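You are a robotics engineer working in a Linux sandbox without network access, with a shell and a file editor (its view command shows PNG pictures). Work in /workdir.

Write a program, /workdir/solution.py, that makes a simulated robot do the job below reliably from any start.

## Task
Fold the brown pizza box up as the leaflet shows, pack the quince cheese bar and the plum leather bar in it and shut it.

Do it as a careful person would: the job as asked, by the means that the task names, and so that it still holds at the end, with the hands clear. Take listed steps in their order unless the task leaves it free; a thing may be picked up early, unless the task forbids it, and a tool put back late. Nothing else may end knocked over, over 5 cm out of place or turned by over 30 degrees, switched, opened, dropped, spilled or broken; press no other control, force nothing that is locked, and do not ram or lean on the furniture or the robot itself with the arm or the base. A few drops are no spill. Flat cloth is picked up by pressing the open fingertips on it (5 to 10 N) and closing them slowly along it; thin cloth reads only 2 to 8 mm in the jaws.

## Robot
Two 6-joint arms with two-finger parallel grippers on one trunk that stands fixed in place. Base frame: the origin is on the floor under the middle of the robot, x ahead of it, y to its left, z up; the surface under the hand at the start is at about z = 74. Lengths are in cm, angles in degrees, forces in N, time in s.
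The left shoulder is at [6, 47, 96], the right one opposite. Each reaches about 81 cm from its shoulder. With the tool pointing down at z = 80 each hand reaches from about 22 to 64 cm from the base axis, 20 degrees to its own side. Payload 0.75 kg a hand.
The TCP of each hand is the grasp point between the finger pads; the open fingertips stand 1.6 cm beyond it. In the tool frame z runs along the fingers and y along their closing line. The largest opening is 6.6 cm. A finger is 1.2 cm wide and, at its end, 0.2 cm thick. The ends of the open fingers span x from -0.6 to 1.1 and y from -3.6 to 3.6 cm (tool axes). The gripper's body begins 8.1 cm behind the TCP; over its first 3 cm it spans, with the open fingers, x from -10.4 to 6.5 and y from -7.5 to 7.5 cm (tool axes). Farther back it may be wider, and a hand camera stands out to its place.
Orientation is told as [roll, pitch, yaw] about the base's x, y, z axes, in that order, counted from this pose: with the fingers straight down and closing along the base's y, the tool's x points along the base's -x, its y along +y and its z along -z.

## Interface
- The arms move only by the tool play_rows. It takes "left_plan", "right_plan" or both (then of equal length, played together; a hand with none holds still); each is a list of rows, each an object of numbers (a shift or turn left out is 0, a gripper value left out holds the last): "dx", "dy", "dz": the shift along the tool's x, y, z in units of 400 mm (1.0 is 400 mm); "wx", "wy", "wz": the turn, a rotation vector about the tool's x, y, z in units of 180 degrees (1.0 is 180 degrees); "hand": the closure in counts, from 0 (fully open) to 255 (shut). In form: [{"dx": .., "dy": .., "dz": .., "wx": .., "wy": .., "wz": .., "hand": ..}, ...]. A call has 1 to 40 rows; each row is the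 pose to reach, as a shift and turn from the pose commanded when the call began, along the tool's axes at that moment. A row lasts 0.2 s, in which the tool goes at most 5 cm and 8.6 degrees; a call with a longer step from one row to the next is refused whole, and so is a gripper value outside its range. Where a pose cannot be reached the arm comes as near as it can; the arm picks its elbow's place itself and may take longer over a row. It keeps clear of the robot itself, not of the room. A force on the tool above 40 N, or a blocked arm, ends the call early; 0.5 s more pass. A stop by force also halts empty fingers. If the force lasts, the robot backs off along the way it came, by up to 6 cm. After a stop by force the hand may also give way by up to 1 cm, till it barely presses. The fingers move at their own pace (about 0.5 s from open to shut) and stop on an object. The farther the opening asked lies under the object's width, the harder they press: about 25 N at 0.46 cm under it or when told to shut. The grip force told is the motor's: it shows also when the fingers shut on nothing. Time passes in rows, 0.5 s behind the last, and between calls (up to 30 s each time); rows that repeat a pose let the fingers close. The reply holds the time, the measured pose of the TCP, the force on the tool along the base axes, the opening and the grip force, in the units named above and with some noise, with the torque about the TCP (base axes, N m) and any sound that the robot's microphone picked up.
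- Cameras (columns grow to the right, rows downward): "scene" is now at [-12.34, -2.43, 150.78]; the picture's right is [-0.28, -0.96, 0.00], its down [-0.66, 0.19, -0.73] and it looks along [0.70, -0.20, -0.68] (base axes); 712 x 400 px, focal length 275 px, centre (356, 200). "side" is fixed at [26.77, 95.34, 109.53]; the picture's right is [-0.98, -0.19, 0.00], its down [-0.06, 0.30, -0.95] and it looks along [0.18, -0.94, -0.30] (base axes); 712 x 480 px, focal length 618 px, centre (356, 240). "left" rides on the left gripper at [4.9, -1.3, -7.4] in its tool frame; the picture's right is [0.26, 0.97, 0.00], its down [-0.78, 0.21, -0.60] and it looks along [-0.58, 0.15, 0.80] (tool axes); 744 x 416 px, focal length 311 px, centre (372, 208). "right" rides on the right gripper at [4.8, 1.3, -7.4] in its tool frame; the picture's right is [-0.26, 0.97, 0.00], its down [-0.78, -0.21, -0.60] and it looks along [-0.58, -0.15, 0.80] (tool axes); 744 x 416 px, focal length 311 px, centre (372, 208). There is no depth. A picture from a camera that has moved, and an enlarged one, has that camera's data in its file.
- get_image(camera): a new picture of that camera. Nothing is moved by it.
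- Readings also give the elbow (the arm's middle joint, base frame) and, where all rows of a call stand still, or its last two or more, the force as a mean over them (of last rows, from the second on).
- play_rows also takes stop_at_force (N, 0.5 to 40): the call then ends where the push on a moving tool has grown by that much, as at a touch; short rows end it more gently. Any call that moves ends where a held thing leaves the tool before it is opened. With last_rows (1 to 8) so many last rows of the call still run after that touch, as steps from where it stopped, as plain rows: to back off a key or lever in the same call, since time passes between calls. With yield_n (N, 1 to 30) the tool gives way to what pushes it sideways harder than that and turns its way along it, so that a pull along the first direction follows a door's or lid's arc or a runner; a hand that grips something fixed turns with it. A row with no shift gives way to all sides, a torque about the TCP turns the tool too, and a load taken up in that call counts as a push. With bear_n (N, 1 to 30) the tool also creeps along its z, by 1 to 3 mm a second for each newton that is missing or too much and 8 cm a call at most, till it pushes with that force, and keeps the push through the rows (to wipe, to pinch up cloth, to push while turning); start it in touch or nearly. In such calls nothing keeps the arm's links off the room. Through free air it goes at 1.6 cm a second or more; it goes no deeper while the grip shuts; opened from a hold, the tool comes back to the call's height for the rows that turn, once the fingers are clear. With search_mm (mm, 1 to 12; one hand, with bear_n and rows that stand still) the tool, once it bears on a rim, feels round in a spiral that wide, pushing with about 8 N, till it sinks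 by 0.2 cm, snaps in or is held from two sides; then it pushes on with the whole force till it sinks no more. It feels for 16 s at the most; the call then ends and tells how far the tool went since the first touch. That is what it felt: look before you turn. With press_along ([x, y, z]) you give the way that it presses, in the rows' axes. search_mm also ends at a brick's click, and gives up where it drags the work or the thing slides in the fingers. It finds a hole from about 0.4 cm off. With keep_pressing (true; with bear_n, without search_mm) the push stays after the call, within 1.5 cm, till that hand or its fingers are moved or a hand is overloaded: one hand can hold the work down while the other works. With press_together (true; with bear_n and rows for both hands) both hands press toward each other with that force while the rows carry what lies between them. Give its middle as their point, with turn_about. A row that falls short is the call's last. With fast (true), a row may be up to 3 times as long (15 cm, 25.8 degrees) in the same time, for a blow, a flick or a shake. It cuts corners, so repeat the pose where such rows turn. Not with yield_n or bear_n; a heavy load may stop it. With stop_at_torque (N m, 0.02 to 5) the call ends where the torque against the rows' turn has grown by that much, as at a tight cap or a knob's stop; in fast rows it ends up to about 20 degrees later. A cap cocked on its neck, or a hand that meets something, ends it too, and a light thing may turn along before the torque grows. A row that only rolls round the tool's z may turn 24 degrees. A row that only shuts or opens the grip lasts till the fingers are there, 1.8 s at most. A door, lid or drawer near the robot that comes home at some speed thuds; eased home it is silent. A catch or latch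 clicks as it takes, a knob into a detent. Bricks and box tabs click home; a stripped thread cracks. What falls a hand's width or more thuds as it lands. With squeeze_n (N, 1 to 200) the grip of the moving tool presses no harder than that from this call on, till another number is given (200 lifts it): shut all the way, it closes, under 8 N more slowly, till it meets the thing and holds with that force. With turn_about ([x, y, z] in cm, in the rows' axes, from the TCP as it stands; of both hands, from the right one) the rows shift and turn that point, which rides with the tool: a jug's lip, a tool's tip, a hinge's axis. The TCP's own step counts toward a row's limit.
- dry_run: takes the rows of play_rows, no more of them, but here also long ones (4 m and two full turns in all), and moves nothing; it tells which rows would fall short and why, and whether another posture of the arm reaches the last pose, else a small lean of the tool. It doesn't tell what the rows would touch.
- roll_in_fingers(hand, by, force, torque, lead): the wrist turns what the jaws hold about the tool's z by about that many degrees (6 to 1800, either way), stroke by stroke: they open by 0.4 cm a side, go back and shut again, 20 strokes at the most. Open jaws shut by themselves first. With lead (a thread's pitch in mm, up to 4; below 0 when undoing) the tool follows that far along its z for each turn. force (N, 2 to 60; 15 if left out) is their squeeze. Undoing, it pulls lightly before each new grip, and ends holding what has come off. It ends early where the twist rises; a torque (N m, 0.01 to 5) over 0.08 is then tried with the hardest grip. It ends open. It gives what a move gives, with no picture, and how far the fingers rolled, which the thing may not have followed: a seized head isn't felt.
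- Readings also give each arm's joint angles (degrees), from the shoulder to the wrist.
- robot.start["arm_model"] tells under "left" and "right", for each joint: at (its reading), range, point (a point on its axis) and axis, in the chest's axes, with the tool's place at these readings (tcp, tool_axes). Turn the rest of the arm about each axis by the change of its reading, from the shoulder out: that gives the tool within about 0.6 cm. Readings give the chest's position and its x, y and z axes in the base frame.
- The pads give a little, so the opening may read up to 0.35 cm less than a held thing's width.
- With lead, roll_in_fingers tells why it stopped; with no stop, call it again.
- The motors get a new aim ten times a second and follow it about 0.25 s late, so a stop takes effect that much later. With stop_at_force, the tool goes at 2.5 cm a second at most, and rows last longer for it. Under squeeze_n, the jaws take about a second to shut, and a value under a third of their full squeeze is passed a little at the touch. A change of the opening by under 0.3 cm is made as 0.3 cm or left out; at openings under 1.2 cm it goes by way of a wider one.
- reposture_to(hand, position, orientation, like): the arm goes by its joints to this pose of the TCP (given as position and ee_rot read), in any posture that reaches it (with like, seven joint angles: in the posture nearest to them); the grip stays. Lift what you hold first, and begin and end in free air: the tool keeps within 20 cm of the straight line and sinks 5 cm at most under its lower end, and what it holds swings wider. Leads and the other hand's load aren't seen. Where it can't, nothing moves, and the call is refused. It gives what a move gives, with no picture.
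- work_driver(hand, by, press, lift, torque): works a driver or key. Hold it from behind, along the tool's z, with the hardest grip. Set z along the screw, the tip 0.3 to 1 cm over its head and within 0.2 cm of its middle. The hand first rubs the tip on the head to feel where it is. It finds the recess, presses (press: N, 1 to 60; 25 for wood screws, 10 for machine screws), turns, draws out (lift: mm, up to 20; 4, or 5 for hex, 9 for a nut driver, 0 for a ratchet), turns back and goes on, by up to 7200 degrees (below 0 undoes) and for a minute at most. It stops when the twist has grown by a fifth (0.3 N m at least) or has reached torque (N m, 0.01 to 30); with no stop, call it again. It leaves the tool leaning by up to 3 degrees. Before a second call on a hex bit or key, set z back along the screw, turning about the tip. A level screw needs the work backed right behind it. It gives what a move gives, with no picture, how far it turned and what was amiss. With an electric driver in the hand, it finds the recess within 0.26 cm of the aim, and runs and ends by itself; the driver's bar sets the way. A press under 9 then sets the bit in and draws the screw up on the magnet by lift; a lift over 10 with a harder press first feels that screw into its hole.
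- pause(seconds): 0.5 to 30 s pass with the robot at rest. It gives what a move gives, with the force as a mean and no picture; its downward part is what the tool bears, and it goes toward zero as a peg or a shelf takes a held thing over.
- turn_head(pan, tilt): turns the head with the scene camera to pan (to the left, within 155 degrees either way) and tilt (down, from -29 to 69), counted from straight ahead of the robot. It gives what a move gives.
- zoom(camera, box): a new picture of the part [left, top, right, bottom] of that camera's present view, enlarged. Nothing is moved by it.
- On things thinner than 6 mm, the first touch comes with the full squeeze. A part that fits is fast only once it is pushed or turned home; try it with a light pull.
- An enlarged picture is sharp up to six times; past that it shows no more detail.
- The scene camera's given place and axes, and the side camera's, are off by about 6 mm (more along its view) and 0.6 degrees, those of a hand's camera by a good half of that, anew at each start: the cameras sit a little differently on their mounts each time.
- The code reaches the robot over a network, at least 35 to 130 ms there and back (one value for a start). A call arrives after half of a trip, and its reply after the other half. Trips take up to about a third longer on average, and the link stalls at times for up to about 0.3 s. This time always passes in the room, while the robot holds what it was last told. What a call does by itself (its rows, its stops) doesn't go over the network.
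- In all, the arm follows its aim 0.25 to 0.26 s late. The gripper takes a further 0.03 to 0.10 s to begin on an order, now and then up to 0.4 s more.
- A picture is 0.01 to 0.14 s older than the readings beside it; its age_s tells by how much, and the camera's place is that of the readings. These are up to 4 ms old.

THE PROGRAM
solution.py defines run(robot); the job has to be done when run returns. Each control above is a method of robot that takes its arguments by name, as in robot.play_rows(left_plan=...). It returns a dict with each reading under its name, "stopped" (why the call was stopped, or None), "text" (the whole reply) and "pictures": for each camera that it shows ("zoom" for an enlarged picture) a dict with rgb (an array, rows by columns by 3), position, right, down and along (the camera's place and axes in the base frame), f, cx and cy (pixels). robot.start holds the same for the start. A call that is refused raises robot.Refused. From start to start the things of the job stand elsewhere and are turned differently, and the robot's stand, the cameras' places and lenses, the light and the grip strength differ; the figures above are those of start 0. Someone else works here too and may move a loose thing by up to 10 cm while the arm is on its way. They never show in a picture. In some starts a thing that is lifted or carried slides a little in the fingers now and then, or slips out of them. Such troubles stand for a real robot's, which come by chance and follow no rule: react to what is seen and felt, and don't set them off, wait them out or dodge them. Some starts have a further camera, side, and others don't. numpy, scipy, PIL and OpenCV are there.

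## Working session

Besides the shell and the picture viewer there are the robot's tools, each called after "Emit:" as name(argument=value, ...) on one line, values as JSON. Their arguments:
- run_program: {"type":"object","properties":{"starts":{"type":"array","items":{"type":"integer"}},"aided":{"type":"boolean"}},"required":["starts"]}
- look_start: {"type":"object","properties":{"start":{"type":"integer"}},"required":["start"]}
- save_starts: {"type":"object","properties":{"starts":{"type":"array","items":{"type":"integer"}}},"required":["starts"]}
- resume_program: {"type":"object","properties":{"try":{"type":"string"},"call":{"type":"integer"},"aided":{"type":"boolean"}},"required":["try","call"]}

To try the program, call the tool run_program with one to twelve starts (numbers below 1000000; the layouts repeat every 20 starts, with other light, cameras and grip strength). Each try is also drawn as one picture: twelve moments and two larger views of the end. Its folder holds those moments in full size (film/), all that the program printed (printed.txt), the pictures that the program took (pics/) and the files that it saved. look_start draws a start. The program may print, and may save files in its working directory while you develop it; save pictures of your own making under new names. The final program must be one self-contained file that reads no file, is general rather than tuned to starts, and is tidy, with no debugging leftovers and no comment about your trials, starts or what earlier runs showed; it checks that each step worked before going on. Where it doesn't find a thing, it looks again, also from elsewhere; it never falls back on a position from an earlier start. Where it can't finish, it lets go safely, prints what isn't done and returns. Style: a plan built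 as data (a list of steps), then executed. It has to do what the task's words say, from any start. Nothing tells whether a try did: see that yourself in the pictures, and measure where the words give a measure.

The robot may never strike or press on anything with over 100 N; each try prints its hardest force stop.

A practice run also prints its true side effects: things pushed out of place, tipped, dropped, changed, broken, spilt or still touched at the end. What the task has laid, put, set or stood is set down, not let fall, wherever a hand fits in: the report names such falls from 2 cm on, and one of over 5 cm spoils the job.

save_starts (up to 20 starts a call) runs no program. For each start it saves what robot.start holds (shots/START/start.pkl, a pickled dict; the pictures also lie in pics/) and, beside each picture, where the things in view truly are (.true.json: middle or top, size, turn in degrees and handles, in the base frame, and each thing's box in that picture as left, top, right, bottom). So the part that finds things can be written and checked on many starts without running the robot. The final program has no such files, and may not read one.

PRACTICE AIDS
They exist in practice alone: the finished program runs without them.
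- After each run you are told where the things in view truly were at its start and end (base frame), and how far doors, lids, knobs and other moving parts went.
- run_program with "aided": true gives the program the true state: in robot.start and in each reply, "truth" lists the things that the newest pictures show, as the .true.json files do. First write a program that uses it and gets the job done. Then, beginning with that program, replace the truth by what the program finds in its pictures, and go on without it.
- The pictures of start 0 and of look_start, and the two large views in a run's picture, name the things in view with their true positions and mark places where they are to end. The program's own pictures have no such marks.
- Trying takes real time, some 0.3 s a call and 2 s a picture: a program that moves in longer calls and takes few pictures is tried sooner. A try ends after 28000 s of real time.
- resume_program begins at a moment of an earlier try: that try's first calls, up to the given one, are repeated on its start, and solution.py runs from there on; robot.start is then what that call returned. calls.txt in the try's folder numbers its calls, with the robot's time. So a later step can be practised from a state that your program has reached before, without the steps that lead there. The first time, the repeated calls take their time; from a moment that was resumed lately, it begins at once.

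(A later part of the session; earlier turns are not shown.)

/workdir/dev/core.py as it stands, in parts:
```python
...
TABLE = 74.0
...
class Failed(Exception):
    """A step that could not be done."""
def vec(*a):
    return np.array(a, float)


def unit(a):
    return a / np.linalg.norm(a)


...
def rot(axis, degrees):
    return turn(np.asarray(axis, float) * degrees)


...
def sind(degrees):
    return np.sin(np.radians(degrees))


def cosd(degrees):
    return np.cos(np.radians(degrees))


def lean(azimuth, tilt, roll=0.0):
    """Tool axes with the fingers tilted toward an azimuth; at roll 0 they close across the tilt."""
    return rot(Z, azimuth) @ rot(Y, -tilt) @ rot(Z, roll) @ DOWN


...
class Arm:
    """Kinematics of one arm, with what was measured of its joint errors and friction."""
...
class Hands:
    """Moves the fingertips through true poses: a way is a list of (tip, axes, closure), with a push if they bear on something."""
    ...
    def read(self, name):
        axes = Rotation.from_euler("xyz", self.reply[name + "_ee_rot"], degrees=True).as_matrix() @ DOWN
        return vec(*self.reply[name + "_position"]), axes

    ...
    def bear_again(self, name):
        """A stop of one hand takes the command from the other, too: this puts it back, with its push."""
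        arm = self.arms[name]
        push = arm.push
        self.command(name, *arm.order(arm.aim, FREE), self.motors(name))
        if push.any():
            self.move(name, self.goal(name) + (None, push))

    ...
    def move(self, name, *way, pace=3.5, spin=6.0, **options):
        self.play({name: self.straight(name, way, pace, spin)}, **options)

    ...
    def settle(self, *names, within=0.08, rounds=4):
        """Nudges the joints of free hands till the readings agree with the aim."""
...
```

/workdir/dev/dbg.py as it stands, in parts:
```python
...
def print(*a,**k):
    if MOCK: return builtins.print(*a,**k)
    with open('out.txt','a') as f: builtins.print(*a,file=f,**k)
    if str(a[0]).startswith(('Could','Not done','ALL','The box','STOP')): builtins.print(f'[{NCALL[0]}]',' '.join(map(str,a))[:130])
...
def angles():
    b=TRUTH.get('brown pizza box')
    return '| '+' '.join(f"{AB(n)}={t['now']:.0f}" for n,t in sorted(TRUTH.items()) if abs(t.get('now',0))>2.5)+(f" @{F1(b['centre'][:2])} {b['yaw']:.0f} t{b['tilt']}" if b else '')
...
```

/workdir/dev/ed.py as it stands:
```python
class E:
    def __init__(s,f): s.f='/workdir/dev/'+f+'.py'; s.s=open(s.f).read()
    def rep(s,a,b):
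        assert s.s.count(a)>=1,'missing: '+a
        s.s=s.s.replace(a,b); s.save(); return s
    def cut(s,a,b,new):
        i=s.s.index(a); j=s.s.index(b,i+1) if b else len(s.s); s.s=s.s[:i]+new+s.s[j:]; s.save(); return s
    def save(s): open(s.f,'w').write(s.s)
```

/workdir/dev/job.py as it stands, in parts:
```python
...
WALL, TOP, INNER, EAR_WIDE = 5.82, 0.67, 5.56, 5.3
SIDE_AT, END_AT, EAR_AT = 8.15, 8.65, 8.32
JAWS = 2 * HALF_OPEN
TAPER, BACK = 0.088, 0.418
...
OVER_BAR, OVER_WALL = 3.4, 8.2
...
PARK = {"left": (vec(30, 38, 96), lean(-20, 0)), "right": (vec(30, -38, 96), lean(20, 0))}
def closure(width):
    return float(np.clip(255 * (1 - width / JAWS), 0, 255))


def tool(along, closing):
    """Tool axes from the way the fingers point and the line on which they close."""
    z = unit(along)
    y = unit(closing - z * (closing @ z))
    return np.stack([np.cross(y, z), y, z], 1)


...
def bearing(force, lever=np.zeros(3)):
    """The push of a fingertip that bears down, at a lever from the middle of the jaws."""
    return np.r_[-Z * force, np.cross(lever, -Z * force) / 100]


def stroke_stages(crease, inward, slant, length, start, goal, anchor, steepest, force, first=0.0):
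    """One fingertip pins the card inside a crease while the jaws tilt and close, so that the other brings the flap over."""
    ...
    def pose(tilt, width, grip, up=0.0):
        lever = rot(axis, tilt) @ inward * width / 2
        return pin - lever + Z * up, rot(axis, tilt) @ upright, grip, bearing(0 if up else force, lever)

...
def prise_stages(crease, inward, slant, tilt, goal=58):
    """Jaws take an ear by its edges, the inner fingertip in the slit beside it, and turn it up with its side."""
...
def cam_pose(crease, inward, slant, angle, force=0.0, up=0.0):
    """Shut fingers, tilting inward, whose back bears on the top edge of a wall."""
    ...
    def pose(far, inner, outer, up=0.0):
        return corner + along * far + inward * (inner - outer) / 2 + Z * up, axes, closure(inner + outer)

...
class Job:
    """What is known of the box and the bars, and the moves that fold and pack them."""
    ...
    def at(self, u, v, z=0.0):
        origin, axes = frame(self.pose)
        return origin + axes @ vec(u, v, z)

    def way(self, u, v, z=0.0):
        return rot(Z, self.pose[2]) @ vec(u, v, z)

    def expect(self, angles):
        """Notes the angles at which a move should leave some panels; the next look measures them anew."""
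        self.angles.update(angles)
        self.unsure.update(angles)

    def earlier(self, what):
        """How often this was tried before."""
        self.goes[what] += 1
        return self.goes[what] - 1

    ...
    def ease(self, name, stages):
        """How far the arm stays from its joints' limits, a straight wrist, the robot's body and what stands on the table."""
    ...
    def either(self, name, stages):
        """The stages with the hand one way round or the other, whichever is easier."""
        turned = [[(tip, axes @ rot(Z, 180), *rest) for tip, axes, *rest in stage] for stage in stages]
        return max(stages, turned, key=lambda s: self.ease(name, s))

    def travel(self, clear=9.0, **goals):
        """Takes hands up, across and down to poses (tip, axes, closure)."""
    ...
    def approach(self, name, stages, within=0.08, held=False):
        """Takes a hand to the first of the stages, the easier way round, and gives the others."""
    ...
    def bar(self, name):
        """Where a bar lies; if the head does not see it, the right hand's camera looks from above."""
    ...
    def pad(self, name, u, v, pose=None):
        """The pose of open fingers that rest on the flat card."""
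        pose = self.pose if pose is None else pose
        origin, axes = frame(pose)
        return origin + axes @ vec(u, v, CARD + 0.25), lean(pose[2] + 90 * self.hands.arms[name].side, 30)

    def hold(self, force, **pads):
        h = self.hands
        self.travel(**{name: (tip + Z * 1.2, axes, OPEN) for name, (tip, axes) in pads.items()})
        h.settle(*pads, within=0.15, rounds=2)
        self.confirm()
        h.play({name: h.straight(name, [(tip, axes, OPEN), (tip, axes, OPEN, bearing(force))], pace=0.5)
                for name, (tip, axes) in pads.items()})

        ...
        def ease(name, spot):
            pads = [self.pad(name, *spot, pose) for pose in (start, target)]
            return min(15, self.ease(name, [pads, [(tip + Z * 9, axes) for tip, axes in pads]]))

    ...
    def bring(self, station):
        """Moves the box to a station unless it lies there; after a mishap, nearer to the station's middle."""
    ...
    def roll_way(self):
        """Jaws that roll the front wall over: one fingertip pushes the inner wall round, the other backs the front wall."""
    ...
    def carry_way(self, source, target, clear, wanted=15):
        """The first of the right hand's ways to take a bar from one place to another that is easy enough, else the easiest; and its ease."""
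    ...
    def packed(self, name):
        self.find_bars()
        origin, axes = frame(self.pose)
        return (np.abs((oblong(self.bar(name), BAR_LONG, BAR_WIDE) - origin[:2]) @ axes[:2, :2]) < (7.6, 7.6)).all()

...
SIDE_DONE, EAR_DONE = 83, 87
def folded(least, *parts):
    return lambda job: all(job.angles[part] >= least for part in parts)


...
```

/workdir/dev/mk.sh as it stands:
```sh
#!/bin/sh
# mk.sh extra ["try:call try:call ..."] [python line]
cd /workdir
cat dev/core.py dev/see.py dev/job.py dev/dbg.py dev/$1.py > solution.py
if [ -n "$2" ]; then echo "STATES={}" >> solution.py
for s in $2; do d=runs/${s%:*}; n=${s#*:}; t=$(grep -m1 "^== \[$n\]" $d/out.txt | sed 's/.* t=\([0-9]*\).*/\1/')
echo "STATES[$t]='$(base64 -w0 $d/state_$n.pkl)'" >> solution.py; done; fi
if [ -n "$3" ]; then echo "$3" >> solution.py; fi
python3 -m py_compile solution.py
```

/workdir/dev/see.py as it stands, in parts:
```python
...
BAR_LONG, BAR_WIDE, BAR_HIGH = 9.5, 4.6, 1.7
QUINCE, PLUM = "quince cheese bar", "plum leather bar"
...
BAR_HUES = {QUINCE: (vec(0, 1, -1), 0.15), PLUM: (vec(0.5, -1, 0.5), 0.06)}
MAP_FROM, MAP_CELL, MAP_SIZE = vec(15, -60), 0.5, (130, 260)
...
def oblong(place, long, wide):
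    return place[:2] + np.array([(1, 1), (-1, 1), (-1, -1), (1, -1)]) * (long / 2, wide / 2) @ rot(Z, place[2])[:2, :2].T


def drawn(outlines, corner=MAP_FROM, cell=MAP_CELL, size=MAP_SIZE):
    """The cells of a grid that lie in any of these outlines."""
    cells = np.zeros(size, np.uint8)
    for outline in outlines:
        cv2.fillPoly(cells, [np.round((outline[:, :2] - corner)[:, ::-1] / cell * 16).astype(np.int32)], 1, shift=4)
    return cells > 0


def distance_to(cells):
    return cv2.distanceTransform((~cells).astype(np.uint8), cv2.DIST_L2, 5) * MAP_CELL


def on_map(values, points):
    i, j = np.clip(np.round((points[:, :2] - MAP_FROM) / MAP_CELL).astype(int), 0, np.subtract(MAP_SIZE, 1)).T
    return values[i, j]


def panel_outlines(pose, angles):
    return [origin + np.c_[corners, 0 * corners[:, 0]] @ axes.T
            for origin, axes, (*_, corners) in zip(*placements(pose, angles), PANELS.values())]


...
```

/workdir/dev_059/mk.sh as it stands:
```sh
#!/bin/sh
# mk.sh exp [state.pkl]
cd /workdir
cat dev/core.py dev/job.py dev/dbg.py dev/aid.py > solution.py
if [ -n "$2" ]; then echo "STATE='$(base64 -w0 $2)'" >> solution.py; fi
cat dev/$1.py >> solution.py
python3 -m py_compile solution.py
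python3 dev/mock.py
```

View /workdir/tmp/m.png

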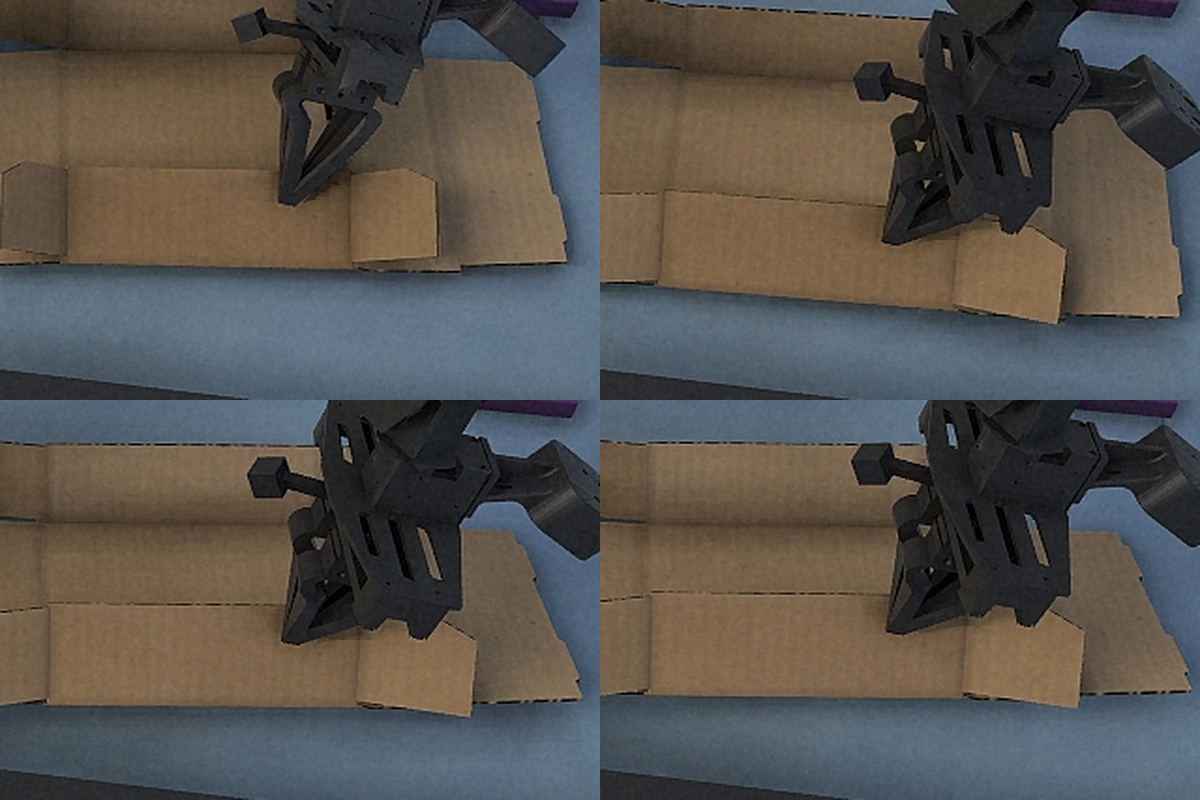

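```bash
cd /workdir; export OMP_NUM_THREADS=1 OPENBLAS_NUM_THREADS=1
python3 - <<'E'
import sys; sys.path.insert(0,'/workdir/dev')
from ed import E
j=E('job')
j.rep('''    swing, deep = rot(np.cross(Z, inward), np.interp(angle, (58, 130), (0, 40))), np.interp(angle, (60, 115), (3.0, 2.0))
    axes = swing @ tool(rot(inward, slant) @ -Z, inward)
    lever = swing @ inward * (0.17 + BACK * deep) - axes[:, 2] * deep
''','''    swing = rot(np.cross(Z, inward), np.interp(angle, (58, 130, 145), (0, 40, 46)))
    axes, deep = swing @ tool(rot(inward, slant) @ -Z, inward), np.interp(angle, (60, 105, 130), (3.0, 2.4, 3.0))
    lever = swing @ inward * (0.17 + BACK * deep) - axes[:, 2] * deep
''')
j.rep('''start, 151 + 2 * min(self.earlier(part), 2))''','''start, 152.5 + sign + 1.5 * min(self.earlier(part), 2))''')
j.rep('''        return self.goes[part] > 0 and self.angles[part] >= SIDE_DONE
''','''        """A side has to be pushed over at least once; the more often it was, the less is asked of it."""
        return self.goes[part] > 0 and self.angles[part] >= SIDE_DONE[part] - 2 * (self.goes[part] - 1)
''')
j.rep('SIDE_DONE, EAR_DONE = 83, 87','SIDE_DONE, EAR_DONE = {"far side": 85.5, "near side": 83.5}, 87')
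j.rep('''        for name in h.arms:
            tip, axes = h.tip(name)
            ajar''','''        for name in sorted(h.arms, key=lambda name: h.arms[name].push.any()):
            tip, axes = h.tip(name)
            ajar''')
# rim
j.rep('''5 * self.earlier(part))
''','''5 * (self.angles[part] > 45))
''')
j.rep('pose(7, back=6, up=0.3, width=wide)','pose(15, back=6, width=wide)').rep('h.move("left", pose(7, width=wide), pace=1.5','h.move("left", pose(15, width=wide), pace=1.5').rep('for a in range(10, 81, 7)]','for a in range(17, 81, 7)]')
j.rep('''        h.settle("left", within=0.4, rounds=2)
        h.move("left", *[pose(a, 3.0 + max(0, a - 150) / 6) for a in np.r_[128:goal:6, goal, goal]])
        h.settle("left", within=0.5, rounds=2)
''','''        with suppress(Failed):
            h.settle("left", within=0.4, rounds=2)
            h.move("left", *[pose(a, 3.0 + max(0, a - 150) / 6) for a in np.r_[128:goal:6, goal, goal]])
            h.settle("left", within=0.5, rounds=1)
''')
j.rep('folded(86, "near lid wing")','folded(82, "near lid wing")').rep('folded(86, "far lid wing")','folded(82, "far lid wing")')
# re-roll
j.rep('''        way = [pose(vec(-13.5, 0.3), 48, 0), pose(vec(-11.2, 0.4), 48, 0)]
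        for t''','''        way = [pose(vec(-13.5, 0.3), 48, 0), pose(vec(-11.2, 0.4), 48, 0)]
        for t''')
j.rep('''        return way[:1], way[1:42], way[42:]
''','''        if self.angles["front wall"] > 25:
            way[:32] = [pose(vec(v, 8.4), 48, JAWS) for v in np.linspace(-4.0, 2.9, 8)] + [pose(vec(2.3, 7.8), 40, 4.8), way[31]]
        return way[:1], way[1:-15], way[-15:]
''')
j.rep('''        self.bring("walls")
        self.expect({"front wall": 90, "wall top": 80, "inner wall": 101})
        self.hold(15, left=self.pad("left", 0, 2))
        rise, tuck = self.approach("right", self.roll_way(), 0.15)
''','''        self.bring("walls")
        self.hold(15, left=self.pad("left", 0, 2))
        rise, tuck = self.approach("right", self.roll_way(), 0.15)
        self.expect({"front wall": 90, "wall top": 80, "inner wall": 101})
''')
j.rep('lambda job: job.locked, 1)','lambda job: job.locked, 4)')
j.rep('folded(85, "back wall", "lid"), 1)','folded(85, "back wall", "lid"), 1)')
# nudge
j.rep('''    def set_aside(self, name):
        """Moves a bar to the nearest free place on the table from which it can be packed."""
        source, others = self.bar(name), [oblong(self.bar(other), BAR_LONG, BAR_WIDE) for other in BAR_HUES if other != name]
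''','''    def nudge(self, name, others):
        """Slides a bar that the jaws cannot take, under the fingertips, to where they can."""
        h, source = self.hands, self.bar(name)
        free = (distance_to(drawn(others + panel_outlines(self.pose, self.angles))) > 1) & (distance_to(~self.table) > 1)
        toward = unit(np.r_[HANDY - source[:2], 0])
        for far, aside in product((6, 10, 14), (0, -35, 35, -70, 70)):
            slide = rot(Z, aside) @ toward * far
            if on_map(free, oblong(source + slide, BAR_LONG, BAR_WIDE)).all() and self.carry_way(source + slide, source + slide, OVER_BAR)[1] > 12:
                ways = [nudge_stages(source, slide, lean(azimuth, tilt)) for tilt in (15, 30, 45) for azimuth in range(0, 360, 20)]
                above, press, pull, leave = max(ways, key=lambda way: min(12, self.ease("right", way)))
                self.travel(right=above[0])
                h.settle("right")
                h.move("right", *press, pace=0.4)
                return h.move("right", *pull, *leave, pace=0.8)
        raise Failed(f"the {name} is out of reach")

    def set_aside(self, name):
        """Moves a bar to the nearest free place on the table from which it can be packed."""
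        source, others = self.bar(name), [oblong(self.bar(other), BAR_LONG, BAR_WIDE) for other in BAR_HUES if other != name]
        if self.carry_way(source, source, OVER_BAR)[1] < 6:
            return self.nudge(name, others)
''')
j.rep('''# ---------------------------------------------------------------- the job
''','''def nudge_stages(source, slide, axes):
    """Fingertips rest lightly on a bar and slide it."""
    top, ajar, force = np.r_[source[:2], TABLE + BAR_HIGH + 0.3], closure(2.5), bearing(4)
    return ([(top + Z, axes, ajar)], [(top, axes, ajar), (top, axes, ajar, force)],
            [(top + slide, axes, ajar, force)], [(top + slide + Z * up, axes, ajar) for up in (0.3, 2, 7)])


# ---------------------------------------------------------------- the job
''')
j.rep('''OTHER = {"left"''','''HANDY = vec(42, -32)
OTHER = {"left"''')
E
sh dev/mk.sh plain; sed -n 1,200p dev/mock.py | tail -60; JIT=1 python3 dev/mock.py 0 3 2>&1 | tail -20
```

```text
                    if o+'_plan' not in k and np.linalg.norm(p-s.cmd[o][0])<30: worst=min(worst,tree.query(hull(p,R,s.r[n+'_opening']))[0].min())
                    if JOB and JOB[0].room is not None and G['on_map'](JOB[0].room,b-0.2*(b[:,2:]-74)*G['X']).min()<-0.5: print('MOCK:',STEP[0],'leaflet',n,p.round(1))
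                    if abs(s.r[n+'_joint angles'][5])<8: print('MOCK:',STEP[0],'wrist straight',n,p.round(1))
        if worst<1.5: print(f'MOCK: {STEP[0]} hands {worst:.1f} apart in play {s.n}')
        return dict(s.r)
    def reposture_to(s,hand,position,orientation,like):
        s.cmd[hand]=(np.array(position),Ro.from_euler('xyz',orientation,degrees=True).as_matrix()@G['DOWN']); s.r[hand+'_joint angles']=like; s.put(hand); return dict(s.r)
    def get_image(s,camera): return dict(s.r,pictures={camera:s.start['pictures'].get(camera,s.start['pictures']['scene'])})
    def zoom(s,camera,box): return dict(s.r,pictures={'zoom':s.start['pictures'].get(camera,s.start['pictures']['scene'])})
    def pause(s,**k): return dict(s.r)
    turn_head=pause
G['MOCK']=True; STEP=['']; JOB=[]; Job=G['Job']; vec=G['vec']; rng=np.random.default_rng(int(os.environ.get('SEED',0))); JIT=float(os.environ.get('JIT',0))
class Any(float):
    def __sub__(s,o): return s
    __add__=__sub__
    def __abs__(s): return 0.0
    def __lt__(s,o): return True
    __gt__=__lt__
G['Hands'].opening=lambda h,n:Any(1)
def mark(job,step): STEP[0]=step.what[:22]; JOB[:]=[job]
G['mark']=mark
def find_box(job):
    import json,glob
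    T={}
    for f in glob.glob(f'/workdir/shots/{S}/pics/*.true.json'):
        for t in json.load(open(f))['things']: T[t['name']]=t
    for n in G['PARK']: job.hands.reposture(n,*G['PARK'][n])
    job.scene=job.hands.picture('scene'); b=T['brown pizza box']; job.pose=vec(*b['centre'][:2],b['yaw']); FB(job); SV(job)
    w=job.scene['rgb'].astype(float); P=G['ground'](G['MAP_FROM'],G['MAP_CELL'],G['MAP_SIZE']); br=G['sample'](G['brightness'](w),G['project'](job.scene,P))
    import cv2
    white=(br>0.75*np.percentile(br[job.room<0],95))&(job.room<0)&(P[...,0]>45); white=cv2.morphologyEx(white.astype(np.uint8),cv2.MORPH_OPEN,np.ones((4,4),np.uint8))
    hull=cv2.fillConvexPoly(white*0,cv2.convexHull(cv2.findNonZero(white)),1)>0; job.room=G['distance_to'](hull)-G['distance_to'](~hull)
    job.table|=(P[...,0]>50)&(P[...,0]<72)&~hull&job.table[60][None]
FB=Job.find_bars; SV=Job.survey; Job.find_bars=lambda job:job.scene; Job.confirm=lambda job:None; G['fit_box']=lambda v,p,a,*r:(p,a,99); G['note_look']=G['note_seen']=G['note_bar']=lambda *a:None
def calibrate(job):
    for n in job.hands.arms:
        for p in job.viewpoints(n,10): job.hands.swing(**{n:p})
        job.park(n)
    job.calibrated=True
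G['PLAN'][0]=G['PLAN'][0]._replace(act=find_box); G['PLAN'][1]=G['PLAN'][1]._replace(act=calibrate)
G['search_bar0']=G['search_bar']; G['search_bar']=lambda v,n,m,r,c:(m,1) if r<20 else G['search_bar0'](v,n,m,r,c)
def wrap(name,after):
    f=getattr(Job,name)
    def g(job,*a): f(job,*a); after(job,*a)
    setattr(Job,name,g)
def carried(job,n,t,c): job.bars[n]=t; print('INFO',n[0],t.round(0))
wrap('carry',carried); wrap('seat_tabs',lambda job:setattr(job,'locked',True))
def jit(job,t): job.pose=t+JIT*[l for p,l in G['STATIONS'].values() if (p==t).all() or 1 and np.allclose(p,t)][0]*rng.choice([-.98,.98],3)
wrap('drag',jit); wrap('shift',jit)
Job.look=lambda job:job.unsure.clear()
for S in map(int,sys.argv[1:] or [0]):
    buf=io.StringIO(); JOB.clear()
    try:
        with contextlib.redirect_stdout(buf): m=Mock(); G['_run'](m)
    except BaseException as e:
        import traceback; print('\n'.join([l[:200] for l in traceback.format_exc().split('\n') if '~~' not in l and '^^' not in l][-8:]))
    L=buf.getvalue().split('\n'); seen=set(); M=[]
    for l in L:
        if l.startswith(('MOCK','Could','Not done')) and l[:36] not in seen: seen.add(l[:36]); M.append('   '+l[:130])
    print(S,'plays',m.n,*[l[5:] for l in L if l.startswith('INFO')][:-2],'ok' if 'packed and shut' in L[-2] else 'FAILED'); print(*M[:8],sep='\n',end='\n' if M else '')
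0 plays 521 q [ 48. -35.  90.] ok
   MOCK: fold the near side up body low/near right [ 22.4 -10.5  79.6] [ 15.1 -22.9  86.1]
3 plays 534 p [ 48. -35.  90.] q [ 56. -24.  90.] ok
   MOCK: fold the far side up leaflet left [48.6  8.  81.5]
   MOCK: fold the near side up body low/near right [23.  -6.6 76.7] [ 16.2 -15.2  84.3]
```

```bash
cd /workdir; export OMP_NUM_THREADS=1 OPENBLAS_NUM_THREADS=1; python3 - <<'E'
import sys; sys.path.insert(0,'/workdir/dev')
from ed import E
j=E('job')
j.rep('"near side, over": (vec(38, -3, 7), vec(2.5, 3, 5))','"near side, over": (vec(39, -3, 7), vec(1.9, 3, 5))')
j.rep('''        self.expect({"front wall": 90, "wall top": 80, "inner wall": 101})
        h.move("right", *rise''','''        self.expect({"front wall": 50, "wall top": 40, "inner wall": 30})
        h.move("right", *rise''')
j.rep('''                    self.locked = True
''','''                    self.locked = True
                    self.expect({"front wall": 90, "wall top": 80, "inner wall": 101})
''')
E
sh dev/mk.sh plain; for s in 1 2 3; do SEED=$s JIT=1 python3 dev/mock.py 1 10 2>&1 | tail; done
cat > dev/t_grasp.py <<'E'
import sys,pickle,zlib
exec(open('/workdir/dev/core.py').read()); exec(open('/workdir/dev/see.py').read()); exec(open('/workdir/dev/job.py').read())
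st=pickle.loads(zlib.decompress(open('/workdir/runs/070_start5/state_598.pkl','rb').read()))
job=Job.__new__(Job); vars(job).update(st['job']); job.room=job.room.astype(np.float32)
job.hands=Hands.__new__(Hands); job.hands.arms={n:Arm(n) for n in PARK}
for n,a in job.hands.arms.items(): vars(a).update(st['arms'][n])
src=job.bar(PLUM); print(src, job.carry_way(src,src,OVER_BAR)[1])
class H:
    arms=job.hands.arms
    def settle(s,*a): pass
    def move(s,n,*w,**k): print([p[0].round(1) for p in w][:2], w[0][1][:,2].round(2), job.ease('right',[w]))
job.hands=H(); job.travel=lambda **k:None
import time
for p in (src,vec(19,-30,90),vec(68,-20,0),vec(70,-25,90),vec(60,2,90),vec(21,-38,0)):
    job.bars[PLUM]=p; t=time.time(); print(p,round(job.carry_way(p,p,OVER_BAR)[1]))
    try: job.nudge(PLUM,[])
    except Failed as e: print(e)
    print(round(time.time()-t),'s')
E
python3 dev/t_grasp.py
```

```text
1 plays 532 p [ 56. -12.  90.] q [ 56. -25.  90.] ok
   Could not fold the near side up at this go: the right hand does not reach [35.  -4.2 74.8]
10 plays 537 q [ 32. -44.   0.] q [ 36. -14.  93.] ok
1 plays 542 p [ 56. -12.  90.] q [ 56. -25.  90.] ok
   Could not fold the near side up at this go: the right hand does not reach [34.7 -4.7 77.1]
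10 plays 533 q [ 32. -44.   0.] q [ 36. -14.  93.] ok
   Could not fold the near side up at this go: the right hand does not reach [35.  -4.2 74.8]
1 plays 536 p [ 56. -12.  90.] q [ 56. -25.  90.] ok
   Could not fold the near side up at this go: the right hand does not reach [35.  -4.2 74.8]
10 plays 542 q [ 32. -44.   0.] q [ 40.  -8. 100.] ok
[ 64.2 -10.8 -90. ] -61.796642286771544
[ 64.2 -10.8 -90. ] -62
[array([ 64.2, -10.8,  76. ]), array([ 64.2, -10.8,  76. ])] [ 0.66  0.24 -0.71] 13.004106454471057
[array([ 59.9, -14.9,  76. ]), array([ 59.9, -14.9,  76.3])] [ 0.66  0.24 -0.71] 11.300060165077952
0 s
[ 19. -30.  90.] -90
[array([ 19., -30.,  76.]), array([ 19., -30.,  76.])] [-0.47  0.17 -0.87] 16.113075980729867
[array([ 29. , -30.9,  76. ]), array([ 29. , -30.9,  76.3])] [-0.47  0.17 -0.87] 19.651938772855374
0 s
[ 68. -20.   0.] 13
[array([ 68., -20.,  76.]), array([ 68., -20.,  76.])] [ 0.71  0.   -0.71] 12.496638504670258
[array([ 62.6, -22.5,  76. ]), array([ 62.6, -22.5,  76.3])] [ 0.71  0.   -0.71] 22.548500069500925
0 s
[ 70. -25.  90.] -99
[array([ 70., -25.,  76.]), array([ 70., -25.,  76.])] [ 0.71  0.   -0.71] 13.471969787914517
[array([ 64.2, -26.5,  76. ]), array([ 64.2, -26.5,  76.3])] [ 0.71  0.   -0.71] 19.11885957988596
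0 s
[60.  2. 90.] -99
[array([60.,  2., 76.]), array([60.,  2., 76.])] [ 0.54  0.45 -0.71] -56.78272258130478
[array([55.3, -6.8, 76. ]), array([55.3, -6.8, 76.3])] [ 0.54  0.45 -0.71] 4.789753043491416
0 s
[ 21. -38.   0.] 25
[array([ 21., -38.,  76.]), array([ 21., -38.,  76.])] [-0.38  0.32 -0.87] 13.725977617664256
[array([ 30.6, -35.3,  76. ]), array([ 30.6, -35.3,  76.3])] [-0.38  0.32 -0.87] 22.773105164073
0 s
```

```bash
cd /workdir; export OMP_NUM_THREADS=1 OPENBLAS_NUM_THREADS=1; cat > dev/t_st.py <<'E'
import sys,pickle,zlib
exec(open('/workdir/dev/core.py').read()); exec(open('/workdir/dev/see.py').read()); exec(open('/workdir/dev/job.py').read())
job=Job.__new__(Job); job.room=np.full(MAP_SIZE,30.)
job.hands=Hands.__new__(Hands); job.hands.arms={n:Arm(n) for n in PARK}
def E(name,st): return job.ease(name,job.either(name,st))
def crush(sign):
    name="left" if sign>0 else "right"; c,i=job.at(sign*SIDE_AT,sign*4),job.way(-sign,0)
    return E(name,[[cam_pose(c,i,10 if sign>0 else 15,a,0,u) for a,u in((43,4),(43,0),(80,0),(110,0),(130,0),(145,0),(156,0))]])
def prise(sign):
    name="left" if sign>0 else "right"
    return E(name,[s[::5]+s[-1:] for s in prise_stages(job.at(sign*SIDE_AT,sign*10.6),job.way(-sign,0),14 if sign>0 else 20,-1.5)])
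def stroke(sign):
    name="left" if sign>0 else "right"; r=[]
    for start in(20,52):
        anchor=min(JAWS-(WALL*cosd(start-2)+(0.15-TAPER*WALL)*sind(start-2))-0.6,5.2)
        r.append(E(name,[s[::5]+s[-1:] for s in stroke_stages(job.at(sign*SIDE_AT,sign*6.3),job.way(-sign,0),6 if sign>0 else 20,WALL,start,152,anchor,52,12)]))
    return min(r)
sign=int(sys.argv[1]); xs=range(35,44) if sign<0 else range(28,38)
for f in(crush,prise,stroke):
    print(f.__name__,*xs)
    for y in((-8,-5,-2,1) if sign<0 else (-1,2,5,8)):
        row=[]
        for x in xs:
            v=[]
            for yaw in((3,12) if sign<0 else (0,8)): job.pose=vec(x,y,yaw); v.append(f(sign))
            row.append(f'{max(min(v),-9):3.0f}')
        print(f'{y:3d}',*row)
E
python3 dev/t_st.py -1; python3 dev/t_st.py 1
```

```text
crush 35 36 37 38 39 40 41 42 43
 -8  -9  -9  -9  -9   7   9   7   5  -9
 -5  -9  -9  -9  -9   7   5  -9  -9  -9
 -2  -9  -9  -9  -9  -9  -9  -9  -9  -9
  1  -9  -9  -9  -9  -9  -9  -9  -9  -9
prise 35 36 37 38 39 40 41 42 43
 -8  -9  -9  14  16  15  14  12  11   9
 -5  -9  -9  14  14  13  11  10   8   7
 -2  -9  -9  13  12  10   9   7   5  -9
  1  -9  -9  10   9   7   5  -9  -9  -9
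stroke 35 36 37 38 39 40 41 42 43
 -8  -9   7  17  19  18  16  15  14  12
 -5  -9   7  17  16  15  14  12  11   9
 -2  -9   7  15  13  12  10   9   7   5
  1  -9   7  11  10   8   7   5  -9  -9
crush 28 29 30 31 32 33 34 35 36 37
 -1  14  16  14  12  10   8   6  -9  -9  -9
  2  14  20  19  17  16  14  12  10   8   5
  5  14  24  23  21  20  18  17  15  13  11
  8  14  24  24  24  24  22  21  19  17  16
prise 28 29 30 31 32 33 34 35 36 37
 -1  18  18  18  18  18  18  18  18  18  18
  2  15  15  15  15  15  15  15  15  15  15
  5  12  12  12  12  12  12  12  12  12  12
  8   9   9   9   9   9   9   9   9   9   9
stroke 28 29 30 31 32 33 34 35 36 37
 -1  22  21  20  19  17  16  14  12  11   8
  2  26  25  24  23  21  20  19  17  16  14
  5  28  28  27  26  25  24  23  21  20  18
  8  25  24  24  24  24  24  24  24  23  22
```

```bash
cd /workdir; export OMP_NUM_THREADS=1 OPENBLAS_NUM_THREADS=1; python3 - <<'E'
import sys; sys.path.insert(0,'/workdir/dev')
from ed import E
j=E('job')
j.rep('(58, 130, 145), (0, 40, 46))','(58, 125, 145), (0, 37, 49 - 0.3 * slant))').rep('inward, 10 if sign > 0 else 15, start','inward, 10 if sign > 0 else 20, start').rep('STEEP = 54 ','STEEP = 59 ')
E
sed -i 's/10 if sign>0 else 15/10 if sign>0 else 20/; s/((43,4),(43,0)/((50,4),(50,0)/; s/for f in(crush,prise,stroke)/for f in(crush,)/' dev/t_st.py; python3 dev/t_st.py -1
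```

```text
crush 35 36 37 38 39 40 41 42 43
 -8  -9  -9  -9   4  14  13  11   9   8
 -5  -9  -9  -9   4  11   9   7   5  -9
 -2  -9  -9  -9   4   7   5  -9  -9  -9
  1  -9  -9  -9  -9  -9  -9  -9  -9  -9
```

```bash
cd /workdir; export OMP_NUM_THREADS=1 OPENBLAS_NUM_THREADS=1; python3 - <<'E'
import sys; sys.path.insert(0,'/workdir/dev')
from ed import E
j=E('job')
j.rep('"near side": (vec(38.2, -3, 8), vec(2.2, 2.5, 4)), "near side, over": (vec(39, -3, 7), vec(1.9, 3, 5))','"near side": (vec(38.7, -4.6, 8), vec(1.9, 2.6, 4)), "near side, over": (vec(39.2, -5.4, 7), vec(1.3, 2.2, 5))')
E
sh dev/mk.sh plain; for s in 1 2 3; do SEED=$s JIT=1 python3 dev/mock.py 1 10 2>&1 | tail; done
```

```text
1 plays 197 FAILED
   Not done: fold the far side up; fold the near side up; turn the back ears in; lift the end of the inner wall; turn the front ears 
10 plays 184 FAILED
   Not done: fold the far side up; fold the near side up; turn the back ears in; lift the end of the inner wall; turn the front ears 
1 plays 197 FAILED
   Not done: fold the far side up; fold the near side up; turn the back ears in; lift the end of the inner wall; turn the front ears 
10 plays 184 FAILED
   Not done: fold the far side up; fold the near side up; turn the back ears in; lift the end of the inner wall; turn the front ears 
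1 plays 197 FAILED
   Not done: fold the far side up; fold the near side up; turn the back ears in; lift the end of the inner wall; turn the front ears 
10 plays 184 FAILED
   Not done: fold the far side up; fold the near side up; turn the back ears in; lift the end of the inner wall; turn the front ears 
```

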